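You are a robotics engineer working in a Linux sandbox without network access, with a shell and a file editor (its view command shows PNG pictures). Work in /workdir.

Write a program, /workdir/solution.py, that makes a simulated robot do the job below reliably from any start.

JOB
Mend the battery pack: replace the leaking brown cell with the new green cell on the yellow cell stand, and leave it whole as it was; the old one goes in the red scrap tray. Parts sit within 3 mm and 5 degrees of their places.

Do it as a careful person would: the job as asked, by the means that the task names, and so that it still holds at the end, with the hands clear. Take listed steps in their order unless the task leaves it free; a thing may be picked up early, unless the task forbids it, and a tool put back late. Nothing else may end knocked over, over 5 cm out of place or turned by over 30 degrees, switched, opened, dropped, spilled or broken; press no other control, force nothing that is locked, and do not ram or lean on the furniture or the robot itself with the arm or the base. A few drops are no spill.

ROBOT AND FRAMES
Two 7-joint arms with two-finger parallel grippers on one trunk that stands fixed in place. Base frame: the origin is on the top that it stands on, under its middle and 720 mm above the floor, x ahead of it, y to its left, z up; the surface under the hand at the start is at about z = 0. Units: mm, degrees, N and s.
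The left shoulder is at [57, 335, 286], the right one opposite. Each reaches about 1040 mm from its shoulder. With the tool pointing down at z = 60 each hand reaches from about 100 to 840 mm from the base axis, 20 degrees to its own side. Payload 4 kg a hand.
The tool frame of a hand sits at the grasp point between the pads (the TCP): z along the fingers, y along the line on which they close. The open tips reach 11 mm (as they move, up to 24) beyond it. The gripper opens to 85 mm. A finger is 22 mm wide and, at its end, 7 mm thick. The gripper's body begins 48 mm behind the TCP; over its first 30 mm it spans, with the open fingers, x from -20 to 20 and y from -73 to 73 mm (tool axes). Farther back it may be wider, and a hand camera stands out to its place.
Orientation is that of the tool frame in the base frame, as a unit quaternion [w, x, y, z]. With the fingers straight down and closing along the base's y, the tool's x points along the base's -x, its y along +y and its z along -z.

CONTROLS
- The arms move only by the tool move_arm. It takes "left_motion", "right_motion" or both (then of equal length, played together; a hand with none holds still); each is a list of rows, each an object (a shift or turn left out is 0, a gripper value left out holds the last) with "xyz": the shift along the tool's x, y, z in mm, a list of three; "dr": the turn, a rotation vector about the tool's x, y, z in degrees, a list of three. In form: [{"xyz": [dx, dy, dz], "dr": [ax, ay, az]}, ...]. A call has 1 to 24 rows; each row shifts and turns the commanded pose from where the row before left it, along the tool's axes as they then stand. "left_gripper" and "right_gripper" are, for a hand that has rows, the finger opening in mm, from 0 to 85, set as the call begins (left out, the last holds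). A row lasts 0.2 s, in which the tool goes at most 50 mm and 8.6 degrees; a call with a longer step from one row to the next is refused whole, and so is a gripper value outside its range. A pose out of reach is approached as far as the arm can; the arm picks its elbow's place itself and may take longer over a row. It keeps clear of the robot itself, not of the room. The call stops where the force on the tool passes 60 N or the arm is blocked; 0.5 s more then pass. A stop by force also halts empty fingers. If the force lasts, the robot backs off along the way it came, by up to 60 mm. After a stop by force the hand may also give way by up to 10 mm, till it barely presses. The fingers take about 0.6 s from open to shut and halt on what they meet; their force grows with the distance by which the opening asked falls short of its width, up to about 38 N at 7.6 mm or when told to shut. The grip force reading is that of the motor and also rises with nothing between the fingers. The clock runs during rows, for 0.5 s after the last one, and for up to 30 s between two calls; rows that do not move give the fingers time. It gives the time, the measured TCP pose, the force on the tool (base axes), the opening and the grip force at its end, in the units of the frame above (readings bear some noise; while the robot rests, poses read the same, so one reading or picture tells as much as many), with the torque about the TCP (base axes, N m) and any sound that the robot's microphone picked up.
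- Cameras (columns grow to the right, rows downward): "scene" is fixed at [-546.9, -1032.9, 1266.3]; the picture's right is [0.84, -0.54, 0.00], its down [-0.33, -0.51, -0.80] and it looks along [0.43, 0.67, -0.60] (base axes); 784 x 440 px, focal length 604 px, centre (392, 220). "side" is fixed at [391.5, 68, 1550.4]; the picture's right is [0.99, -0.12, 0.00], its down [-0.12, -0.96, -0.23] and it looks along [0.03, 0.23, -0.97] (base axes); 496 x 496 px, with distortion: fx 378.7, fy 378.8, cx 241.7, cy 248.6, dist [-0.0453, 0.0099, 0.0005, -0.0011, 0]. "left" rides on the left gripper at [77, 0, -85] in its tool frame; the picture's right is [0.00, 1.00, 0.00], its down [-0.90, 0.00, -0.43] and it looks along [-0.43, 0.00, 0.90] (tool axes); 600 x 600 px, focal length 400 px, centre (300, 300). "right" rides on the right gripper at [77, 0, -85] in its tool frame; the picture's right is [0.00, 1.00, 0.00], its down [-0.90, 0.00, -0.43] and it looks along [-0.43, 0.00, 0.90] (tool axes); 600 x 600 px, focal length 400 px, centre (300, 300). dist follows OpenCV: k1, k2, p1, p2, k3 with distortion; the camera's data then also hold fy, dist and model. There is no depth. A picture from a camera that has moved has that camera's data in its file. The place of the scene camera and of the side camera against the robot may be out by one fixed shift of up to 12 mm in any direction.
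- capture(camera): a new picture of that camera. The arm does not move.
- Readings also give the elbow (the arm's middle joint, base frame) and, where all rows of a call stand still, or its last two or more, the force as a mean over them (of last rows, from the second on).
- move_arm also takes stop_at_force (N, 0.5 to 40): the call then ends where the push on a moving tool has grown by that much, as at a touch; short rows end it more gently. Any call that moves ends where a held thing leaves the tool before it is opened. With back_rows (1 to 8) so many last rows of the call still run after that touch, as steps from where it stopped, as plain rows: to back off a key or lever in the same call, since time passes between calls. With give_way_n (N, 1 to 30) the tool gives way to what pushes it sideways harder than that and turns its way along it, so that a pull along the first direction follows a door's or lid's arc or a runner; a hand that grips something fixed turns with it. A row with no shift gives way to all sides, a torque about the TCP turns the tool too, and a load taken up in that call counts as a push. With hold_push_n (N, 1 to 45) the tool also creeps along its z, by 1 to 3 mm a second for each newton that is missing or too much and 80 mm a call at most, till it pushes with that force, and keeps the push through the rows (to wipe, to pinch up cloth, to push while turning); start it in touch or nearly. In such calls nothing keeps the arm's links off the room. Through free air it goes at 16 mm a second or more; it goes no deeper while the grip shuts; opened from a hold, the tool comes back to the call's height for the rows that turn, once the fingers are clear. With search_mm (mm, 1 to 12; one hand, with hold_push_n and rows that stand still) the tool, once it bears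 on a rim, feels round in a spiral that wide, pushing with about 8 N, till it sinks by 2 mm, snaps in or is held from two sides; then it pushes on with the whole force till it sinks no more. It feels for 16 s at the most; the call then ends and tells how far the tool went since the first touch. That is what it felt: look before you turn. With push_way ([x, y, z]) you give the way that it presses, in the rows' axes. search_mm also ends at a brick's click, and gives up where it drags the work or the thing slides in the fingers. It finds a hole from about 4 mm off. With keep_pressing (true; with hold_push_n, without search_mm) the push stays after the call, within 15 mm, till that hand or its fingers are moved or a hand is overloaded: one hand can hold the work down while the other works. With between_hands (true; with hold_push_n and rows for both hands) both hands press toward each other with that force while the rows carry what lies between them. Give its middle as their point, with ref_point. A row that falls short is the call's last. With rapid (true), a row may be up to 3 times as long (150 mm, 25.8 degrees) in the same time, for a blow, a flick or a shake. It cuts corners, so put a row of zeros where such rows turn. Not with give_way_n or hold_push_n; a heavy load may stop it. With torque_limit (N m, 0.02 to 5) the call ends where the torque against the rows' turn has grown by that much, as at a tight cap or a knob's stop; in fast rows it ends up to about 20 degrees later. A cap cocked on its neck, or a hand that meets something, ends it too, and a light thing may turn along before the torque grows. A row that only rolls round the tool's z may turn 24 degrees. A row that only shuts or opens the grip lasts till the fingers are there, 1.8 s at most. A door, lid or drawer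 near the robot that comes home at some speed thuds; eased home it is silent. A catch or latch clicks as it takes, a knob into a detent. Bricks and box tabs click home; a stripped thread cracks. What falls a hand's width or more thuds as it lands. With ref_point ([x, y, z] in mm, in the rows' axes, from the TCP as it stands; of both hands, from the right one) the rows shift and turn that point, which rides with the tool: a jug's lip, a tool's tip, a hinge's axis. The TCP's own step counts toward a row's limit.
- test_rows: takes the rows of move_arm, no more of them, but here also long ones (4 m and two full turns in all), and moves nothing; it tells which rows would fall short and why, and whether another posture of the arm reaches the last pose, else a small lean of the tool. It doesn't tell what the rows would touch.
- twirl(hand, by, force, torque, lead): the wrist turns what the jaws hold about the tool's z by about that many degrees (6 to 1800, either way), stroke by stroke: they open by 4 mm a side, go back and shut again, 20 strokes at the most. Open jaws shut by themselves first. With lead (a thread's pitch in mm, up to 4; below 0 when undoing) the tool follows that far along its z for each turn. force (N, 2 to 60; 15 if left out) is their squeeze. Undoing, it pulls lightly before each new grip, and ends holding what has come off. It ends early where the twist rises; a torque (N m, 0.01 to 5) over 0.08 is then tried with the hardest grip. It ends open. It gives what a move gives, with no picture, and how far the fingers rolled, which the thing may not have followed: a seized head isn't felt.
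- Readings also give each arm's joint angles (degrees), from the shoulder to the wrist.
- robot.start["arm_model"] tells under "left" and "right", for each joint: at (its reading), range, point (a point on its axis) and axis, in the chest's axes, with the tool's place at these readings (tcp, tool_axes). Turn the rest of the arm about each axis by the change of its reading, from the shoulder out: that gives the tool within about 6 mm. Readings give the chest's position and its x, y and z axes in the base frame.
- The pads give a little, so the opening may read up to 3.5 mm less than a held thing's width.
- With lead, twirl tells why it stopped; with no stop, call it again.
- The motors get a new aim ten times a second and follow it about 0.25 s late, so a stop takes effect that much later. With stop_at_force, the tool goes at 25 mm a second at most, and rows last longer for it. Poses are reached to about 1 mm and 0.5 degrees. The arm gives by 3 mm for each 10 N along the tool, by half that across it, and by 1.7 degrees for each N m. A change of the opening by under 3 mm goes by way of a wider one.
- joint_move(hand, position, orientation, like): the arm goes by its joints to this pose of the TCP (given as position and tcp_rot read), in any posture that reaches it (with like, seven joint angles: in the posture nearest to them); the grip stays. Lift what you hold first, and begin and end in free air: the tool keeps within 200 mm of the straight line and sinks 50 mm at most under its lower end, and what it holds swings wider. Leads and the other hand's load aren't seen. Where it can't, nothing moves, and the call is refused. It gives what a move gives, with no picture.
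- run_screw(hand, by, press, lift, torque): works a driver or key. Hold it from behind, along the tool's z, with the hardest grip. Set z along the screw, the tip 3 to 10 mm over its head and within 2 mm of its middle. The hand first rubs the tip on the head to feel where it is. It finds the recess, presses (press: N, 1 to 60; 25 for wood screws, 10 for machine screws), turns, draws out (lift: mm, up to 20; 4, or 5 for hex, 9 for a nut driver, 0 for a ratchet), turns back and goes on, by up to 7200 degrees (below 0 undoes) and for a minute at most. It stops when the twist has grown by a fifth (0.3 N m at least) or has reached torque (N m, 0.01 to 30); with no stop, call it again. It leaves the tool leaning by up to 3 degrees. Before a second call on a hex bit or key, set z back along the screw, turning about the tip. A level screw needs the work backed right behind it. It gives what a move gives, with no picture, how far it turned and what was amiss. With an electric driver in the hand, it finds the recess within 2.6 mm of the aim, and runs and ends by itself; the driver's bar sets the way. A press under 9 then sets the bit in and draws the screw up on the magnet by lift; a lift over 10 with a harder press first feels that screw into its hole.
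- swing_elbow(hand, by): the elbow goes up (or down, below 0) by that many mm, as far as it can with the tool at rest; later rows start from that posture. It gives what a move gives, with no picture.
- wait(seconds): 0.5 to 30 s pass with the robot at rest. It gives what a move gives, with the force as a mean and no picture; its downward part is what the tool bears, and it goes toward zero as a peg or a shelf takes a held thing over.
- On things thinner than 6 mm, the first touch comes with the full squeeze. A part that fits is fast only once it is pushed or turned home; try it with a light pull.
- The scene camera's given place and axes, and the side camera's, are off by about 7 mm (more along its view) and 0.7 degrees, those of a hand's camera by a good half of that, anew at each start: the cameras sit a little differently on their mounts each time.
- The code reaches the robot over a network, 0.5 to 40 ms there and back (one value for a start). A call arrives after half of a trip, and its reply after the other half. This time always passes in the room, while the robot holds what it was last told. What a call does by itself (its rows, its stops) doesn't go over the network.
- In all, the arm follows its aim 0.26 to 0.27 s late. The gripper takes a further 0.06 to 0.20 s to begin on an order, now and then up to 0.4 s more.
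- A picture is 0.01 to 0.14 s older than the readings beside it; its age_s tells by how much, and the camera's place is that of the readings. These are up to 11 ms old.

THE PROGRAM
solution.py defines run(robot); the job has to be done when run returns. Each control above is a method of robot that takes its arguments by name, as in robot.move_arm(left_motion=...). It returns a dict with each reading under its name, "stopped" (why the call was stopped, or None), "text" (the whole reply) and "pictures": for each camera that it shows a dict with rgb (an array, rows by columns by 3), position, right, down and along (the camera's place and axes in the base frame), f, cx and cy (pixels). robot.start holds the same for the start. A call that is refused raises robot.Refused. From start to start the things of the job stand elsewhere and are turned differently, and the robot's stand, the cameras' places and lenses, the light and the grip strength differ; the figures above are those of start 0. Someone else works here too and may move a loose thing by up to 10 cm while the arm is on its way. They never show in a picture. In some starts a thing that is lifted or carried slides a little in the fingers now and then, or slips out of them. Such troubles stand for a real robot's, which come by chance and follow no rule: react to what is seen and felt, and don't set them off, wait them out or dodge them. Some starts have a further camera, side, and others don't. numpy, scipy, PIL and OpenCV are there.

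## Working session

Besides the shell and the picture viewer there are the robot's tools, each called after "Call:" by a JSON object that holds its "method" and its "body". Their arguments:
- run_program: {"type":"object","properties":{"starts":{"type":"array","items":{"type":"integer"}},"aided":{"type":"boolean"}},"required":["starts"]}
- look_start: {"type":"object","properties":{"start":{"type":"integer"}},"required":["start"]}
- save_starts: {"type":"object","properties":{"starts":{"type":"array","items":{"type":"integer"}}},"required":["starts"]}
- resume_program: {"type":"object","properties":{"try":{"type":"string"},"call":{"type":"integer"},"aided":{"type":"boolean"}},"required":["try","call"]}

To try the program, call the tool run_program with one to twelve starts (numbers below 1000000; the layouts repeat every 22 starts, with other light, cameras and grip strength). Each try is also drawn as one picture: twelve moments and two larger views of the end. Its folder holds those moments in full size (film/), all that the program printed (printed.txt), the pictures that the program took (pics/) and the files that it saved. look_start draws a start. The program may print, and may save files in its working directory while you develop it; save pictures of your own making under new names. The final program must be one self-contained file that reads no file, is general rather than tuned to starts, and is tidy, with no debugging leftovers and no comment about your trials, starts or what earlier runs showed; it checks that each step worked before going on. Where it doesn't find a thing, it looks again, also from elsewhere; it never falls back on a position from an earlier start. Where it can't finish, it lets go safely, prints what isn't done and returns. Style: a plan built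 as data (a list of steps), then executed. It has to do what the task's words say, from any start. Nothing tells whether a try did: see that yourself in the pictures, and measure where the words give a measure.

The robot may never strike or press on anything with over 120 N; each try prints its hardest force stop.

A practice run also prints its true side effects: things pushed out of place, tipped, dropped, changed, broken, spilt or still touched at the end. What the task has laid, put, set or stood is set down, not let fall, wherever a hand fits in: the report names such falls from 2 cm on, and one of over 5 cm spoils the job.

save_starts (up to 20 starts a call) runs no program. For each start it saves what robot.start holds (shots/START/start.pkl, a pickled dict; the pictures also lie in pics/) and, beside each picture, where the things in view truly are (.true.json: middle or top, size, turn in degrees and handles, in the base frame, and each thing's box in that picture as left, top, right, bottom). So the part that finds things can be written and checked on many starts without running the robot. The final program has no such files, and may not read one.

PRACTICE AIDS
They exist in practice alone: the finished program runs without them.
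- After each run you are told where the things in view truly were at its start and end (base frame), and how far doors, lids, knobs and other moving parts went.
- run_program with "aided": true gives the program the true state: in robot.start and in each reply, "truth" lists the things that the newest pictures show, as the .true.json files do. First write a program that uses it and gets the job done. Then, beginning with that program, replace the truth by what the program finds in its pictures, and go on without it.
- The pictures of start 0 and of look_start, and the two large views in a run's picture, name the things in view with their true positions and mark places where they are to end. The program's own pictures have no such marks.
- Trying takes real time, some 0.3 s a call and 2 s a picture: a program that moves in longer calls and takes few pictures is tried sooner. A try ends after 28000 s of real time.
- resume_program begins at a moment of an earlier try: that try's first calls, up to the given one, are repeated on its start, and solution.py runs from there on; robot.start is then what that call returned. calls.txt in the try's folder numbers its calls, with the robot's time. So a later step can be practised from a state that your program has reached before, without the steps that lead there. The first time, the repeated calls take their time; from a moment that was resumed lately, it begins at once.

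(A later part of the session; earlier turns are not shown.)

View /workdir/dev/m.png

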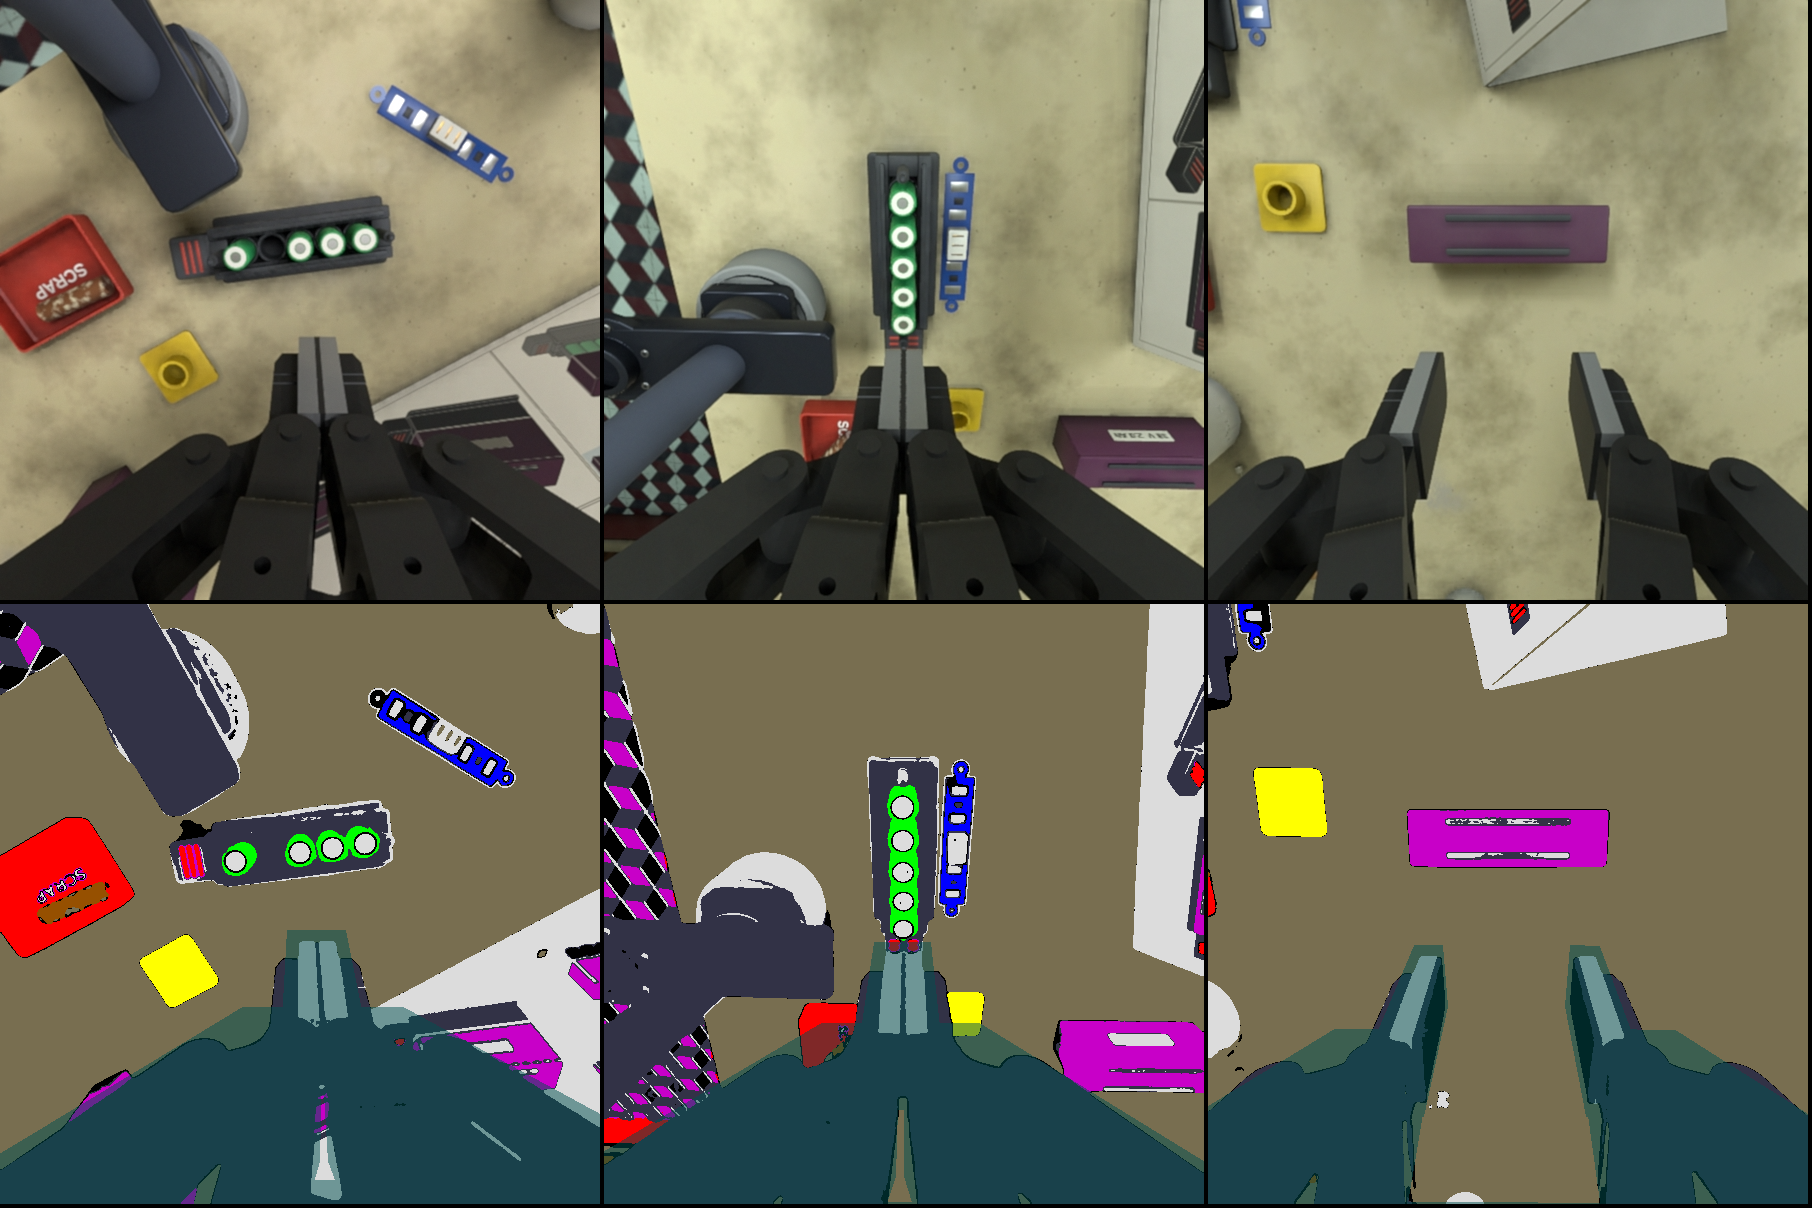

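```bash
cd /workdir; ls; wc -l src/*; cat dev/build.sh; cat src/p0*; cat src/p1*
```

```text
dev
pics
runs
shots
solution.py
src
start0
   28 src/p0_head.py
  207 src/p1_geo.py
  152 src/p2_things.py
  252 src/p3_vision.py
  398 src/p4_motion.py
  741 src/p5_job.py
 1778 total
#!/bin/bash
# build.sh [extra dev files]
cd /workdir; cat src/p0_head.py src/p1_geo.py src/p2_things.py src/p3_vision.py src/p4_motion.py src/p5_job.py "$@" > solution.py
"""Mend the battery pack: swap the leaking brown cell for the new green one.

One hand holds the pack down by its nose while the other pulls the cover off. The right hand does the
rest, guided by its camera: board off, old cell into the tray, new cell in, board on, cover on.

Lengths are in mm, angles in degrees, forces in N. A pose is a 4 x 4 matrix in the base frame.
"""
import contextlib
import itertools
from dataclasses import dataclass

import cv2
import numpy as np
from scipy.sparse.csgraph import dijkstra
from scipy.spatial.transform import Rotation

inv = np.linalg.inv
norm = np.linalg.norm


class Trouble(Exception):
    """A step did not go as expected."""


class NoWay(Trouble):
    """An arm is hemmed in."""


# ---------------------------------------------------------------- poses

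def shift(x=0.0, y=0.0, z=0.0):
    pose = np.eye(4)
    pose[:3, 3] = x, y, z
    return pose


def turn(x=0.0, y=0.0, z=0.0):
    """The pose that turns by this rotation vector."""
    pose = np.eye(4)
    pose[:3, :3] = Rotation.from_rotvec([x, y, z], degrees=True).as_matrix()
    return pose


def flat(x, y, yaw, z=0.0):
    return shift(x, y, z) @ turn(z=yaw)


def step_of(values):
    return shift(*values[:3]) @ turn(*values[3:])


def frame_at(origin, y, up=(0, 0, 1)):
    """The pose with this origin and this y axis whose z is nearest to up."""
    axes = np.array([np.cross(y, up), y, np.cross(np.cross(y, up), y)])
    pose = shift(*origin)
    pose[:3, :3] = axes.T / norm(axes, axis=1)
    return pose


def turn_of(pose):
    return Rotation.from_matrix(pose[..., :3, :3]).as_rotvec(degrees=True)


def yaw_of(pose):
    return np.degrees(np.arctan2(pose[1, 0], pose[0, 0]))


def place(pose, points):
    """Points of a body (m x 3) at one pose or at many."""
    return np.asarray(points, float) @ np.swapaxes(pose[..., :3, :3], -1, -2) + pose[..., None, :3, 3]


def apart(a, b):
    """Distance and angle between two poses."""
    return norm(a[:3, 3] - b[:3, 3]), norm(turn_of(inv(a) @ b))


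def wrap(angle):
    return (angle + 180.0) % 360.0 - 180.0


FINGERS_DOWN = turn(y=180)


# ---------------------------------------------------------------- the arms

def tip_reach(gap):
    """How far the finger tips reach beyond the TCP at this opening."""
    return np.interp(gap, [0, 20, 42, 60, 85], [24.2, 24.0, 22.0, 19.0, 11.0])


def hand_spheres(gap):
    """Spheres (x, y, z, radius) that cover the hand and the wrist, in the tool frame."""
    tip, half = tip_reach(gap), gap / 2
    knuckles = np.linspace((half + 23, tip - 51), (np.interp(gap, [0, 42], [53, 59]), -63 - 0.28 * gap), 3)
    spheres = []
    for side, edge in itertools.product((-1, 1), (-1, 1)):
        spheres += [(6 * edge, side * (half + 4), tip - back, 5.5) for back in (5, 16, 27)]
        spheres += [(4 * edge, side * (half + 11), tip - 40, 12), (5 * edge, side * (half + 17), tip - 60, 15)]
        spheres += [(5 * edge, side * y, z, 12) for y, z in knuckles]
    for side in (-1, 1):
        spheres += [(0, side * (half / 2 + 24), -72, 21), (82, side * 9, -96, 20), (60, side * 28, -151, 24)]
        spheres += [(-40, side * 7, -back, 19) for back in (91, 111)]
    spheres += [(0, 0, -68, 21), (55, 0, -118, 20)] + [(0, 0, -back, 43) for back in range(105, 300, 35)]
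    return np.array(spheres, float)


def spin(axis, angles):
    """Rotation matrices about one axis."""
    cross = np.cross(np.eye(3), axis)
    angles = np.radians(angles)[:, None, None]
    return np.eye(3) + np.sin(angles) * cross + (1 - np.cos(angles)) * (cross @ cross)


class Arm:
    """Kinematics of one arm, from the robot's own model. Works on many postures at once."""

    def __init__(self, start, hand):
        model = start['arm_model'][hand]
        chest = shift(*start['chest position'])
        chest[:3, :3] = np.array(start['chest axes']).T
        self.limits = np.array(model['range'])
        self.points = place(chest, model['point'])
        self.axes = np.array(model['axis']) @ chest[:3, :3].T
        self.axes /= norm(self.axes, axis=1, keepdims=True)
        self.tool = shift(*model['tcp'])
        self.tool[:3, :3] = Rotation.from_matrix(np.array(model['tool_axes']).T).as_matrix()
        self.tool = chest @ self.tool
        tool, points, axes = self.forward(-np.array([model['at']]))
        self.tool, self.points, self.axes = tool[0], points[0], axes[0]
        self.signs = np.sign(self.axes.sum(1))
        self.shoulder = np.r_[self.points[0, :2], self.points[1, 2]]

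    def forward(self, q):
        """Tool poses, and a point and the axis of each joint."""
        frame = np.tile(np.eye(4), (len(q), 1, 1))
        joint = frame.copy()
        points, axes = [], []
        for point, axis, angles in zip(self.points, self.axes, np.transpose(q)):
            points.append(frame[:, :3, :3] @ point + frame[:, :3, 3])
            axes.append(frame[:, :3, :3] @ axis)
            joint[:, :3, :3] = spin(axis, angles)
            joint[:, :3, 3] = point - joint[:, :3, :3] @ point
            frame = frame @ joint
        return frame @ self.tool, np.stack(points, 1), np.stack(axes, 1)

    def follow(self, q, poses, rounds=6):
        """The postures nearest to q that reach the poses, and whether they do."""
        q = np.array(q, float)
        for _ in range(rounds):
            tool, points, axes = self.forward(q)
            miss = np.hstack([(poses - tool)[:, :3, 3] / 300, np.radians(turn_of(poses @ inv(tool)))])
            rates = np.concatenate([np.cross(axes, tool[:, None, :3, 3] - points) / 300, axes], 2)
            square = rates.transpose(0, 2, 1) @ rates + 1e-4 * np.eye(6)
            q += np.degrees(rates @ np.linalg.solve(square, miss[..., None]))[..., 0].clip(-20, 20)
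        return q, norm(miss, axis=1) < 0.005

    def postures(self, poses, swing):
        """Elbow-up postures for the poses, the elbow swung aside by so many degrees."""
        upper, fore, hand = np.diff([*self.points[1::2, 2], self.tool[2, 3]])
        reach = poses[:, :3, 3] - hand * poses[:, :3, 2] - self.shoulder
        span = norm(reach, axis=1, keepdims=True).clip(upper - fore + 1, upper + fore - 1)
        line = reach / norm(reach, axis=1, keepdims=True)
        aside = np.cross([0, 0, 1], line)
        aside /= norm(aside, axis=1, keepdims=True) + 1e-9
        swing = np.radians(np.reshape(swing, (-1, 1)))
        out = np.cos(swing) * np.cross(line, aside) + np.sin(swing) * aside
        along = (upper ** 2 - fore ** 2 + span ** 2) / (2 * span)
        elbow = along * line + np.sqrt(upper ** 2 - along ** 2) * out
        hinge = np.cross(out, line)
        upper_arm = np.stack([np.cross(hinge, elbow / upper), hinge, elbow / upper], 2)
        bend = np.degrees(np.arccos((span[:, 0] ** 2 - upper ** 2 - fore ** 2) / (2 * upper * fore)))
        forearm = upper_arm @ spin(np.array([0, 1, 0]), bend)
        wrist = forearm.transpose(0, 2, 1) @ poses[:, :3, :3] @ self.tool[:3, :3].T
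        q = np.c_[self.ball_joint(upper_arm, 2), bend, self.ball_joint(wrist, 0)] * self.signs
        q, reached = self.follow(q, poses, 4)
        return wrap(q), reached

    @staticmethod
    def ball_joint(turns, least):
        """Angles about z, y and z that make these turns, the one numbered least within 90."""
        first = np.arctan2(turns[:, 1, 2], turns[:, 0, 2])
        last = np.arctan2(turns[:, 2, 1], -turns[:, 2, 0])
        angles = np.degrees(np.c_[first, np.arccos(turns[:, 2, 2].clip(-1, 1)), last])
        other = wrap(angles * [1, -1, 1] + [180, 0, 180])
        return np.where(np.abs(angles[:, [least]]) > 90, other, angles)

    def room(self, q):
        """Degrees left to the nearest joint limit; the elbow counts threefold."""
        left = np.minimum(q - self.limits[:, 0], self.limits[:, 1] - q)
        return (left * [1, 1, 1, 3, 1, 1, 1]).min(-1)

    def spheres(self, q, gap):
        """Centres and radii of spheres over the upper arm (8), the forearm (7) and the hand."""
        tool, points, _ = self.forward(q)
        shoulder, elbow, wrist = points[:, 1:2], points[:, 3:4], points[:, 5:6]
        upper = shoulder + (elbow - shoulder) * np.linspace(0, 1, 8)[:, None]
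        fore = elbow + (wrist - elbow) * np.linspace(0, 1, 8)[1:, None]
        hand = hand_spheres(gap)
        radii = np.r_[58, [52] * 6, 58, [48] * 6, 52, hand[:, 3]]
        return np.concatenate([upper, fore, place(tool, hand[:, :3])], 1), radii


# ---------------------------------------------------------------- obstacles

def box(pose, low, high):
    """Distance function of a box."""
    low, high, back = np.array(low, float), np.array(high, float), inv(pose)

    def distance(points):
        over = np.abs(points @ back[:3, :3].T + back[:3, 3] - (low + high) / 2) - (high - low) / 2
        return norm(over.clip(0), axis=-1) + over.max(-1).clip(None, 0)
    return distance


def rod(a, b, radius):
    """Distance function of a rod with round ends."""
    a, line = np.array(a, float), np.subtract(b, a)

    def distance(points):
        share = ((points - a) @ line / (line @ line)).clip(0, 1)
        return norm(points - a - share[..., None] * line, axis=-1) - radius
    return distance


def balls(centres, radii):
    """Distance function of a set of spheres."""
    def distance(points):
        square = (points ** 2).sum(-1)[..., None] - 2 * points @ centres.T + (centres ** 2).sum(-1)
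        return (np.sqrt(square.clip(0)) - radii).min(-1)
    return distance


TRUNK = [rod((0, 0, 0), (0, 0, 55), 54), box(np.eye(4), (-112, -33, 90), (58, 33, 113)),
         rod((-25, 0, 110), (-150, 0, 700), 25), rod((-150, 0, 720), (-130, 0, 800), 65)]
```

```bash
cd /workdir; cat src/p2*
```

```text
# ---------------------------------------------------------------- the things

def lattice(low, high, spacing=1e3):
    """Points that fill a box; by default just its corners."""
    lines = [np.linspace(a, b, int(np.ceil((b - a) / spacing)) + 1) for a, b in zip(low, high)]
    return np.array(list(itertools.product(*lines)))


def rounded(low, high, radius):
    """Points on the corners of a box with round edges."""
    ways = lattice((-2, -2, -2), (2, 2, 2), 1)
    ways = ways[np.abs(ways).max(1) == 2]
    middle, half = np.add(low, high) / 2, np.subtract(high, low) / 2
    return middle + np.sign(ways + 1e-6) * (half - radius) + radius * ways / norm(ways, axis=1, keepdims=True)


def drum(radius, *heights, x=0.0):
    """Points on the rims of an upright cylinder."""
    angles = np.radians(np.arange(0, 360, 12))
    return np.array([(x + radius * np.cos(a), radius * np.sin(a), z) for z in heights for a in angles])


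def turned(pose, step, span=360):
    return [turn(z=yaw) @ pose for yaw in np.arange(0, span, step)]


@dataclass(eq=False)
class Thing:
    """A thing on the bench. Its frame lies in the middle of its underside, x along it (of a cell, z)."""
    name: str
    colours: tuple              # it is found by the first; the others may be taken for other things
    patches: list               # convex pieces as (colour, points), later ones over earlier ones
    blocks: list                # boxes (low, high) to keep clear of
    rests: list                 # the ways in which it can lie on the table, one for each outline
    width: float = 0.0          # of a part that is handled: between the fingers
    mark: np.ndarray = None     # points of its top that have another colour than its underside
    grips: list = ()            # to take it once fallen: (cost, point, line of closing, width, depth of the tips)
    seat: np.ndarray = None     # its pose in the pack
    fitted: bool = False        # whether it is there
    pose: np.ndarray = None     # None while it is fitted, held or lost
    last_pose: np.ndarray = None
    view: object = None         # the picture in which it was last found

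    @property
    def is_cell(self):
        return 'cell' in self.name

    @property
    def flip(self):
        """Turns it upside down where it is."""
        return shift(z=self.points()[:, 2].max()) @ turn(y=180)

    @property
    def ends(self):
        return [(0, 0, 0), (0, 0, CELL_LENGTH)] if self.is_cell else [(-60, 0, 0), (60, 0, 0)]

    def points(self, spacing=1e3):
        return np.vstack([lattice(low, high, spacing) for low, high in self.blocks])

    def bottom(self, pose):
        return place(pose, self.points())[:, 2].min()

    def offset(self, pose, other):
        """How far the ends of the thing are apart between the two poses."""
        return norm(place(pose, self.ends) - place(other, self.ends), axis=1).max()

    def likeness(self, pose):
        """How well the pose agrees with the last one in which way is up and, less so, in heading."""
        if self.last_pose is None:
            return pose[2, 2]
        return (self.last_pose[:3, :3] * pose[:3, :3]).sum(0) @ (0 if self.is_cell else 0.5, 0, 1)

    def likeliest(self, pose):
        """Of the poses that give a part the same outline, the one most like the last."""
        if not self.width:
            return pose
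        twins = [UPRIGHT] + [self.flip] * (self.name != 'board')
        return max((pose @ twin @ turn(z=yaw) for twin in twins for yaw in (0, 180)), key=self.likeness)


UPRIGHT = np.eye(4)
CELL_LENGTH = 65.0
LYING = shift(z=9) @ turn(y=90) @ shift(z=-CELL_LENGTH / 2)
WELLS = [shift(23.0 * number, 0, 4) for number in range(-2, 3)]
NOSE_TOP = shift(96, 0, 25)
TRAY_FLOOR = 3.0
LEAFLET_LEAN = 28.8

CASE_PATCHES = [('dark', rounded((-73, -29, 0), (73, 29, 6), 2)), ('dark', lattice((-73, -20.7, 0), (73, 20.7, 30))),
                ('dark', rounded((66, -18, 0), (108, 18, 25), 4)),
                *[('red', lattice((x - 1.15, -13, 25.5), (x + 1.15, 13, 25.5))) for x in (84, 90, 96)],
                (None, lattice((-66, -9, 30), (66, 9, 70)))]
CASE_BLOCKS = [((-73, -29, 0), (73, 29, 6)), ((-73, -21, 0), (73, 21, 36)), ((73, -18, 0), (108, 18, 26)),
               ((-66, -9, 0), (66, 9, 78))]


def make_cover():
    shell = np.maximum(rounded((-73.1, -20.8, -9), (73.1, 20.8, 60), 1), (-99, -99, 0))
    rails = [rounded((-45, y - 2.1, 59.5), (45, y + 2.1, 64), 0.5) for y in (-12, 12)]
    rests = [UPRIGHT, shift(z=20.8) @ turn(x=90), shift(z=73.1) @ turn(y=90)]
    grips = [(0, (x, 0, 15), (0, 1, 0), 42, 14) for x in (-52, 52)] + [(0, (x, 0, 30), (0, 0, 1), 60, 2) for x in (-63, 63)]
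    return Thing('cover', ('purple',), [('purple', shell), *[('not purple', rail) for rail in rails]],
                 [((-73, -21, 0), (73, 21, 64))], [pose for rest in rests for pose in turned(rest, 10, 180)],
                 42, lattice((-40, -12, 63), (40, 12, 63), 24), grips, shift(z=30), True)


def make_board():
    patches = [('blue', lattice((-56.7, -12, 0), (56.7, 12, 1.5))), ('blue', drum(6.3, 0, 1.8, x=-63)),
               ('blue', drum(6.3, 0, 1.8, x=63)), (None, lattice((-13, -8, 2), (13, 8, 14)))]
    rests = turned(UPRIGHT, 10, 180) + turned(shift(z=14) @ turn(x=180), 10, 180) + turned(shift(z=12) @ turn(x=108), 10)
    grips = [grip for x in (-44, 44) for grip in ((0, (x, 0, 1), (0, 1, 0), 24, 10), (5, (x, 0, 1), (0, 0, 1), 2, 3))]
    return Thing('board', ('blue',), patches, [((-69, -12, 0), (69, 12, 2)), ((-13, -8, 0), (13, 8, 14))], rests,
                 16, lattice((-10, -5, 14), (10, 5, 14), 3), grips, shift(z=69), True)


def make_cell(name, colour, fitted):
    patches = [(colour, np.vstack([drum(9, 0.8, 64.4), drum(8.2, 0, 65)])), (None, drum(13, 65)),
               ('white', drum(7.5, 65.4))]
    grips = [(0, (0, 0, 42), spun[:3, 1], 18, 7) for spun in turned(UPRIGHT, 30, 180)]
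    grips.append((40, (0, 0, CELL_LENGTH / 2), (0, 0, 1), CELL_LENGTH, 7))
    return Thing(name, (colour,), patches, [((-9, -9, 0), (9, 9, CELL_LENGTH))], [UPRIGHT] + turned(LYING, 15, 180),
                 18, drum(4, CELL_LENGTH), grips, fitted=fitted)


def make_things():
    tray = np.vstack([drum(5.5, 0, 24) + corner for corner in lattice((-49.5, -34.5, 0), (49.5, 34.5, 0))])
    tray_walls = [((-55, y - 2.5, 0), (55, y + 2.5, 24)) for y in (-37.5, 37.5)]
    tray_walls += [((x - 2.5, -40, 0), (x + 2.5, 40, 24)) for x in (-52.5, 52.5)]
    sheet = lattice((0, -211, 0), (0, 211, 303))
    foot = place(turn(y=-LEAFLET_LEAN), lattice((0, -211, 0), (191, 211, 0)))
    things = [
        Thing('leaflet', ('paper', 'purple', 'green', 'blue', 'red', 'dark'), [('paper', foot), ('paper', sheet)],
              [((-8, -218, 0), (175, 218, 310))], turned(turn(z=-40) @ turn(y=LEAFLET_LEAN), 10, 81)),
        Thing('pack', (), [], [], turned(UPRIGHT, 10)),
        Thing('tray', ('red',), [('red', tray)],
              tray_walls + [((-55, -40, 0), (55, 40, TRAY_FLOOR))], turned(UPRIGHT, 10, 180)),
        Thing('stand', ('yellow',), [('yellow', rounded((-28, -28, 0), (28, 28, 4), 2))],
              [((-28, -28, 0), (28, 28, 5)), ((-13, -13, 0), (13, 13, 20))], turned(UPRIGHT, 10, 90)),
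        make_cover(), make_board(), make_cell('old cell', 'brown', True), make_cell('new cell', 'green', False)]
    return {thing.name: thing for thing in things}


def dress(pack, cover, board):
    """Gives the pack the look and the bulk that it has with the parts now fitted."""
    pack.colours = ('purple', 'red') if cover.fitted else ('dark', 'green', 'brown', 'red')
    pack.patches, pack.blocks = list(CASE_PATCHES), list(CASE_BLOCKS)
    top = cover if cover.fitted else board
    if top.fitted:
        pack.patches += [(colour, place(top.seat, points)) for colour, points in top.patches]
        pack.blocks += [place(top.seat, block) for block in top.blocks]
```

```bash
cd /workdir; cat src/p3*
```

```text
# ---------------------------------------------------------------- seeing

HUES = {  # hue, its spread, least saturation
    'purple': (10, 36, 0.18), 'red': (-35, 13, 0.35), 'brown': (-60, 14, 0.4),
    'yellow': (-86, 12, 0.55), 'green': (-172, 35, 0.35), 'blue': (117, 25, 0.45)}
TABLE_TINT = (0.035, -0.19)


def colour_maps(rgb):
    """For each colour, how surely each pixel has it (0 to 1). The table sets the white balance."""
    red, green, blue = np.log(cv2.GaussianBlur(rgb, (0, 0), 0.8) + 6).transpose(2, 0, 1)
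    warm, cold, light = red - green, blue - (red + green) / 2, (red + green + blue) / 3
    pale = (np.abs(warm) < 0.25) & (cold > -0.6) & (light > np.percentile(light, 50))
    table = pale & (np.abs(cold - np.percentile(cold[pale], 20)) < 0.06)
    warm = warm - np.median(warm[table]) + TABLE_TINT[0]
    cold = cold - np.median(cold[table]) + TABLE_TINT[1]
    light = light - np.median(light[table])
    strength, hue = np.hypot(warm, cold), np.degrees(np.arctan2(cold, warm))
    margins = {name: np.minimum(strength - least, np.radians(spread - np.abs(wrap(hue - middle))) * strength * 2)
               for name, (middle, spread, least) in HUES.items()}
    margins['table'] = np.minimum.reduce([0.12 - np.abs(warm - TABLE_TINT[0]), -0.1 - cold, cold + 0.45, light + 0.9]) * 3
    margins['paper'] = np.minimum((0.1 - strength) * 3, light + 0.8)
    margins['dark'] = np.minimum.reduce([cold - 0.13 * light - 0.02, (-0.3 - light) / 2, 0.35 - strength])
    margins['white'] = np.minimum(0.25 - strength, light + 1.1)
    margins.update({'not purple': -margins['purple'], 'not blue': -margins['blue'], 'not green': warm + 0.2})
    maps = {name: (0.5 + margin * 5).clip(0, 1).astype(np.float32) for name, margin in margins.items()}
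    for change, size in ((cv2.MORPH_OPEN, 3), (cv2.MORPH_CLOSE, 15)):   # fringes of red go, the crust is filled in
        maps['brown'] = cv2.morphologyEx(maps['brown'], change, cv2.getStructuringElement(cv2.MORPH_ELLIPSE, (size, size)))
    return maps


def mount_of(picture, tool):
    """The pose of a hand camera in the tool frame, as its picture gives it."""
    camera = shift(*picture['position'])
    camera[:3, :3] = Rotation.from_matrix(np.array([picture[axis] for axis in ('right', 'down', 'along')]).T).as_matrix()
    return inv(tool) @ camera


def finger_points(gap):
    """Convex pieces of the gripper as its camera sees it, in the tool frame."""
    tip, half = tip_reach(gap), gap / 2
    pieces = [lattice((-20, -70, -56), (18, 70, -53), 15)]
    for side in (-1, 1):
        pieces.append(lattice((-12, half, tip - 40), (12, half + 9, tip + 1)) * (1, side, 1))
        links = [lattice((-14, half + 1, tip - 55), (14, half + 18, tip - 38)),
                 lattice((-18, half / 2 + 10, -56), (18, half / 2 + 50, -52))]
        pieces.append(np.vstack(links) * (1, side, 1))
    return pieces


class Camera:
    """A hand camera at one pose of the tool."""

    def __init__(self, picture, tool, mount, gap):
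        self.tool, self.pose = tool, tool @ mount
        self.size = np.array(picture['rgb'].shape[:2])
        self.focal, self.centre = picture['f'], np.array([picture['cx'], picture['cy']]) - 0.5
        self.free = ~self.paint([place(tool, piece) for piece in finger_points(gap)])

    def hide(self, thing, pose):
        self.free &= ~self.paint([place(pose, lattice(np.subtract(low, 1), np.add(high, 1))) for low, high in thing.blocks])

    def project(self, points, camera=None):
        seen = place(inv(self.pose if camera is None else camera), points)
        return self.centre + self.focal * seen[..., :2] / seen[..., 2:].clip(5)

    def ground(self, pixel, height):
        """The point at that height which the pixel shows."""
        ray = self.pose[:3, :3] @ np.r_[(pixel - self.centre) / self.focal, 1]
        return self.pose[:3, 3] + ray * (height - self.pose[2, 3]) / min(ray[2], -0.1)

    def paint(self, pieces, shrink=1):
        """The pixels that these convex pieces cover."""
        mask = np.zeros(self.size // shrink, np.uint8)
        for points in pieces:
            points = points[(points - self.pose[:3, 3]) @ self.pose[:3, 2] > 8]
            if len(points) > 2:
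                cv2.fillConvexPoly(mask, cv2.convexHull((self.project(points) / shrink).round().astype(np.int32)), 1)
        return mask > 0

    @staticmethod
    def read(image, pixels):
        """Values of an image at rows of pixels; zero outside it."""
        return cv2.remap(image.astype(np.float32, copy=False), pixels.astype(np.float32), None, cv2.INTER_LINEAR)


class View(Camera):
    """One picture of a hand camera."""

    def __init__(self, picture, tool, mount, gap, calibrated=True):
        super().__init__(picture, tool, mount, gap)
        self.calibrated = calibrated
        self.rgb = picture['rgb'].astype(np.float32)
        self.maps = colour_maps(self.rgb)

    def share_of(self, colour, points):
        """How much of that colour the picture has at these points."""
        return self.read(self.maps[colour], self.project(points)[None]).mean()

    def outline(self, points):
        """Points along the outline of a convex piece, with the outward way at each in the picture."""
        pixels = self.project(points).astype(np.float32)
        order = cv2.convexHull(pixels, returnPoints=False)[:, 0]
        order = np.r_[order, order[0]]
        sides = np.diff(pixels[order], axis=0)
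        lengths = norm(sides, axis=1) + 1e-6
        ends = np.r_[0, np.cumsum(lengths)]
        marks = np.arange(1, ends[-1], max(3, ends[-1] / 240))
        side = np.searchsorted(ends, marks) - 1
        share = ((marks - ends[side]) / lengths[side])[:, None]
        outward = (sides[:, ::-1] * (1, -1) / lengths[:, None])[side]
        return points[order[side]] * (1 - share) + points[order[side + 1]] * share, outward

    def edges(self, patches, pose, reach):
        """Where the picture shows the outlines of the patches, within so many pixels of where they should be.

        Gives rows of: the point on the thing, the outward way, the pixel found and its weight (0 if none).
        """
        def hidden(colour, points):
            """Whether this is a flat marking that faces away."""
            sight = (inv(pose) @ self.pose)[:3, 3] - points.mean(0)
            return colour != patches[0][0] and np.ptp(points[:, 2]) < 5 and sight[2] < 0.2 * norm(sight)

        patches = [patch for patch in patches if not hidden(*patch)]
        found = [np.zeros((0, 8))]
        pieces = [place(pose, points) for _, points in patches]
        steps = np.arange(-reach - 3, reach + 3.1, 0.5)
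        for number, (colour, _) in enumerate(patches):
            if colour is None:
                continue
            over = [piece for other, piece in enumerate(pieces)
                    if other != number and (other > number or patches[other][0] == colour)]
            points, outward = self.outline(pieces[number])
            if not len(points):
                continue
            pixels = self.project(points)
            beside = pixels[:, None] + outward[:, None] * np.array([-3, 0, 3])[:, None]
            shown = (self.read(self.free, beside).min(1) > 0.9) & (self.read(self.paint(over), beside)[:, 2] < 0.1)
            lines = pixels[:, None] + outward[:, None] * steps[:, None]
            aside = outward[:, None, ::-1] * (1, -1)
            inside, shades = (np.mean([self.read(image, lines + aside * k) for k in (-1, 0, 1)], 0)
                              for image in (self.maps[colour], self.rgb))
            drop = (inside[:, :-8] - inside[:, 8:])[:, 2:-2] * (self.read(self.free, lines)[:, 8:-4] > 0.9)
            slope = norm(shades[:, 2:] - shades[:, :-2], axis=2)
            best = (drop * slope[:, 5:-5] ** 0.5 / (1 + (steps[6:-6] / reach) ** 2)).argmax(1)
            rows, window = np.arange(len(best))[:, None], best[:, None] + np.arange(-3, 4)
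            peak = slope[rows, window + 5]
            peak = (peak - peak.max(1, keepdims=True) / 2).clip(0) + 1e-6
            offset = (peak * steps[window + 6]).sum(1) / peak.sum(1)
            weight = (drop[rows[:, 0], best] > 0.4) * (peak.max(1) / 6).clip(0.2, 1)
            found.append(np.c_[place(inv(pose), points), outward, pixels + outward * offset[:, None], weight][shown])
        return np.vstack(found)

    def blobs(self, colour, usable, shrink):
        """The largest patches of that colour, each filled out to its hull, in a picture shrunk so many times."""
        mask = (cv2.medianBlur(self.maps[colour], 3) > 0.5)[::shrink, ::shrink] & usable
        bridge = int(24 * self.focal / self.pose[2, 3] / shrink)
        labels = cv2.connectedComponents(cv2.dilate(mask.astype(np.uint8), np.ones((bridge, bridge))))[1] * mask
        sizes = np.bincount(labels[mask], minlength=1)
        for label in np.argsort(-sizes)[:4]:
            if sizes[label] * shrink ** 2 >= 40:
                hull = cv2.convexHull(np.argwhere(labels == label)[:, ::-1].astype(np.int32))
                yield (cv2.fillConvexPoly(np.zeros(mask.shape, np.uint8), hull, 1) > 0) & usable

    def guesses(self, thing, usable, perched=False):
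        """Rough poses at which the thing covers a blob of its colour, on the table or else perched on something."""
        pieces = [points for colour, points in thing.patches if colour == thing.colours[0]]
        middle, size = np.vstack(pieces).mean(0, keepdims=True), np.ptp(np.vstack(pieces), axis=0).max()
        shrink = int(np.clip(size * self.focal / self.pose[2, 3] / (90 if perched else 30), 1, 4))
        usable, eye = usable[::shrink, ::shrink], self.pose[:3, 3]

        def cover(pose):
            return self.paint([place(pose, points) for points in pieces], shrink) & usable

        def overlap(pose, blob):
            covered = cover(pose)
            return np.count_nonzero(covered & blob) / np.count_nonzero(covered | blob)

        def spot(pixels, height):
            return self.ground(np.argwhere(pixels).mean(0)[::-1] * shrink, height)

        def laid_on(blob, pose):
            centre = place(pose, middle)[0]
            target = spot(blob, centre[2])
            pose = shift(*(target - centre)) @ pose
            for _ in range(2):
                if cover(pose).any():
                    pose = shift(*(target - spot(cover(pose), centre[2]))) @ pose
            nearer = np.clip(1 - np.sqrt(cover(pose).sum() / blob.sum()), 0, 0.5) * perched
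            return shift(*(eye - target) * nearer) @ pose

        def polished(pose, blob):
            best = overlap(pose, blob)
            for scale in (8, 8, 4, 4, 2, 2, 1) * (1 + perched):
                centre = place(pose, middle)[0]
                moves = np.diag([size / 120] * 3 + [1.0] * 3)
                moves[2, :3] = (eye - centre) / 200
                moves = moves[range(6) if perched else [0, 1, 5]] * scale
                for move in [*moves, *-moves]:
                    tried = shift(*centre) @ step_of(move) @ shift(*-centre) @ pose
                    best, pose = max((best, pose), (overlap(tried, blob), tried), key=lambda item: item[0])
            return best, pose

        laid = [(laid_on(blob, rest), blob) for blob in self.blobs(thing.colours[0], usable, shrink) for rest in thing.rests]
        laid.sort(key=lambda item: -overlap(*item))
        return [thing.likeliest(pose) for best, pose in (polished(*item) for item in laid[:4 + 4 * perched]) if best > 0.45]


@dataclass
class Match:
    pose: np.ndarray
    mount: np.ndarray   # what the camera's pose has to be corrected by
    share: float        # of the outline in view that was found in its place
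    count: int          # of the points so found

    @property
    def merit(self):
        return self.share * self.count


def fit(views, patches, pose, frame, slack, mount_slack=0.0, reaches=(16, 8, 4, 3)):
    """Moves the patches till their outlines lie on the edges in the pictures.

    slack tells how far they may shift along and turn about the axes of the frame, mount_slack the same of the camera.
    """
    start, cameras = inv(frame) @ pose, [view.pose for view in views]

    def poses(values):
        return frame @ step_of(values[:6] * slack) @ start, step_of(values[6:] * mount_slack)

    def misses(values):
        pose, mount = poses(values)
        return np.concatenate([
            ((view.project(place(pose, rows[:, :3]), camera @ mount) - rows[:, 5:7]) * rows[:, 3:5]).sum(1)
            for view, camera, rows in zip(views, cameras, edges)])

    values, mount = np.zeros(12), np.eye(4)
    for reach in reaches:
        edges = [view.edges(patches, pose, reach) for view in views]
        weights = np.vstack(edges)[:, 7]
        for _ in range(4):
            miss = misses(values)
            rates = np.transpose([misses(values + 1e-3 * unit) - miss for unit in np.eye(12)]) * 1e3
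            trust = weights / (1 + (miss * 5 / reach) ** 2)
            values -= np.linalg.solve(rates.T * trust @ rates + np.eye(12), rates.T * trust @ miss + values)
        pose, mount = poses(values)
        for view, camera in zip(views, cameras):
            view.pose = camera @ mount
    good = (weights > 0) & (np.abs(misses(values)) < 1.5)
    return Match(pose, mount, good.sum() / max(len(good), 1), good.sum())
```

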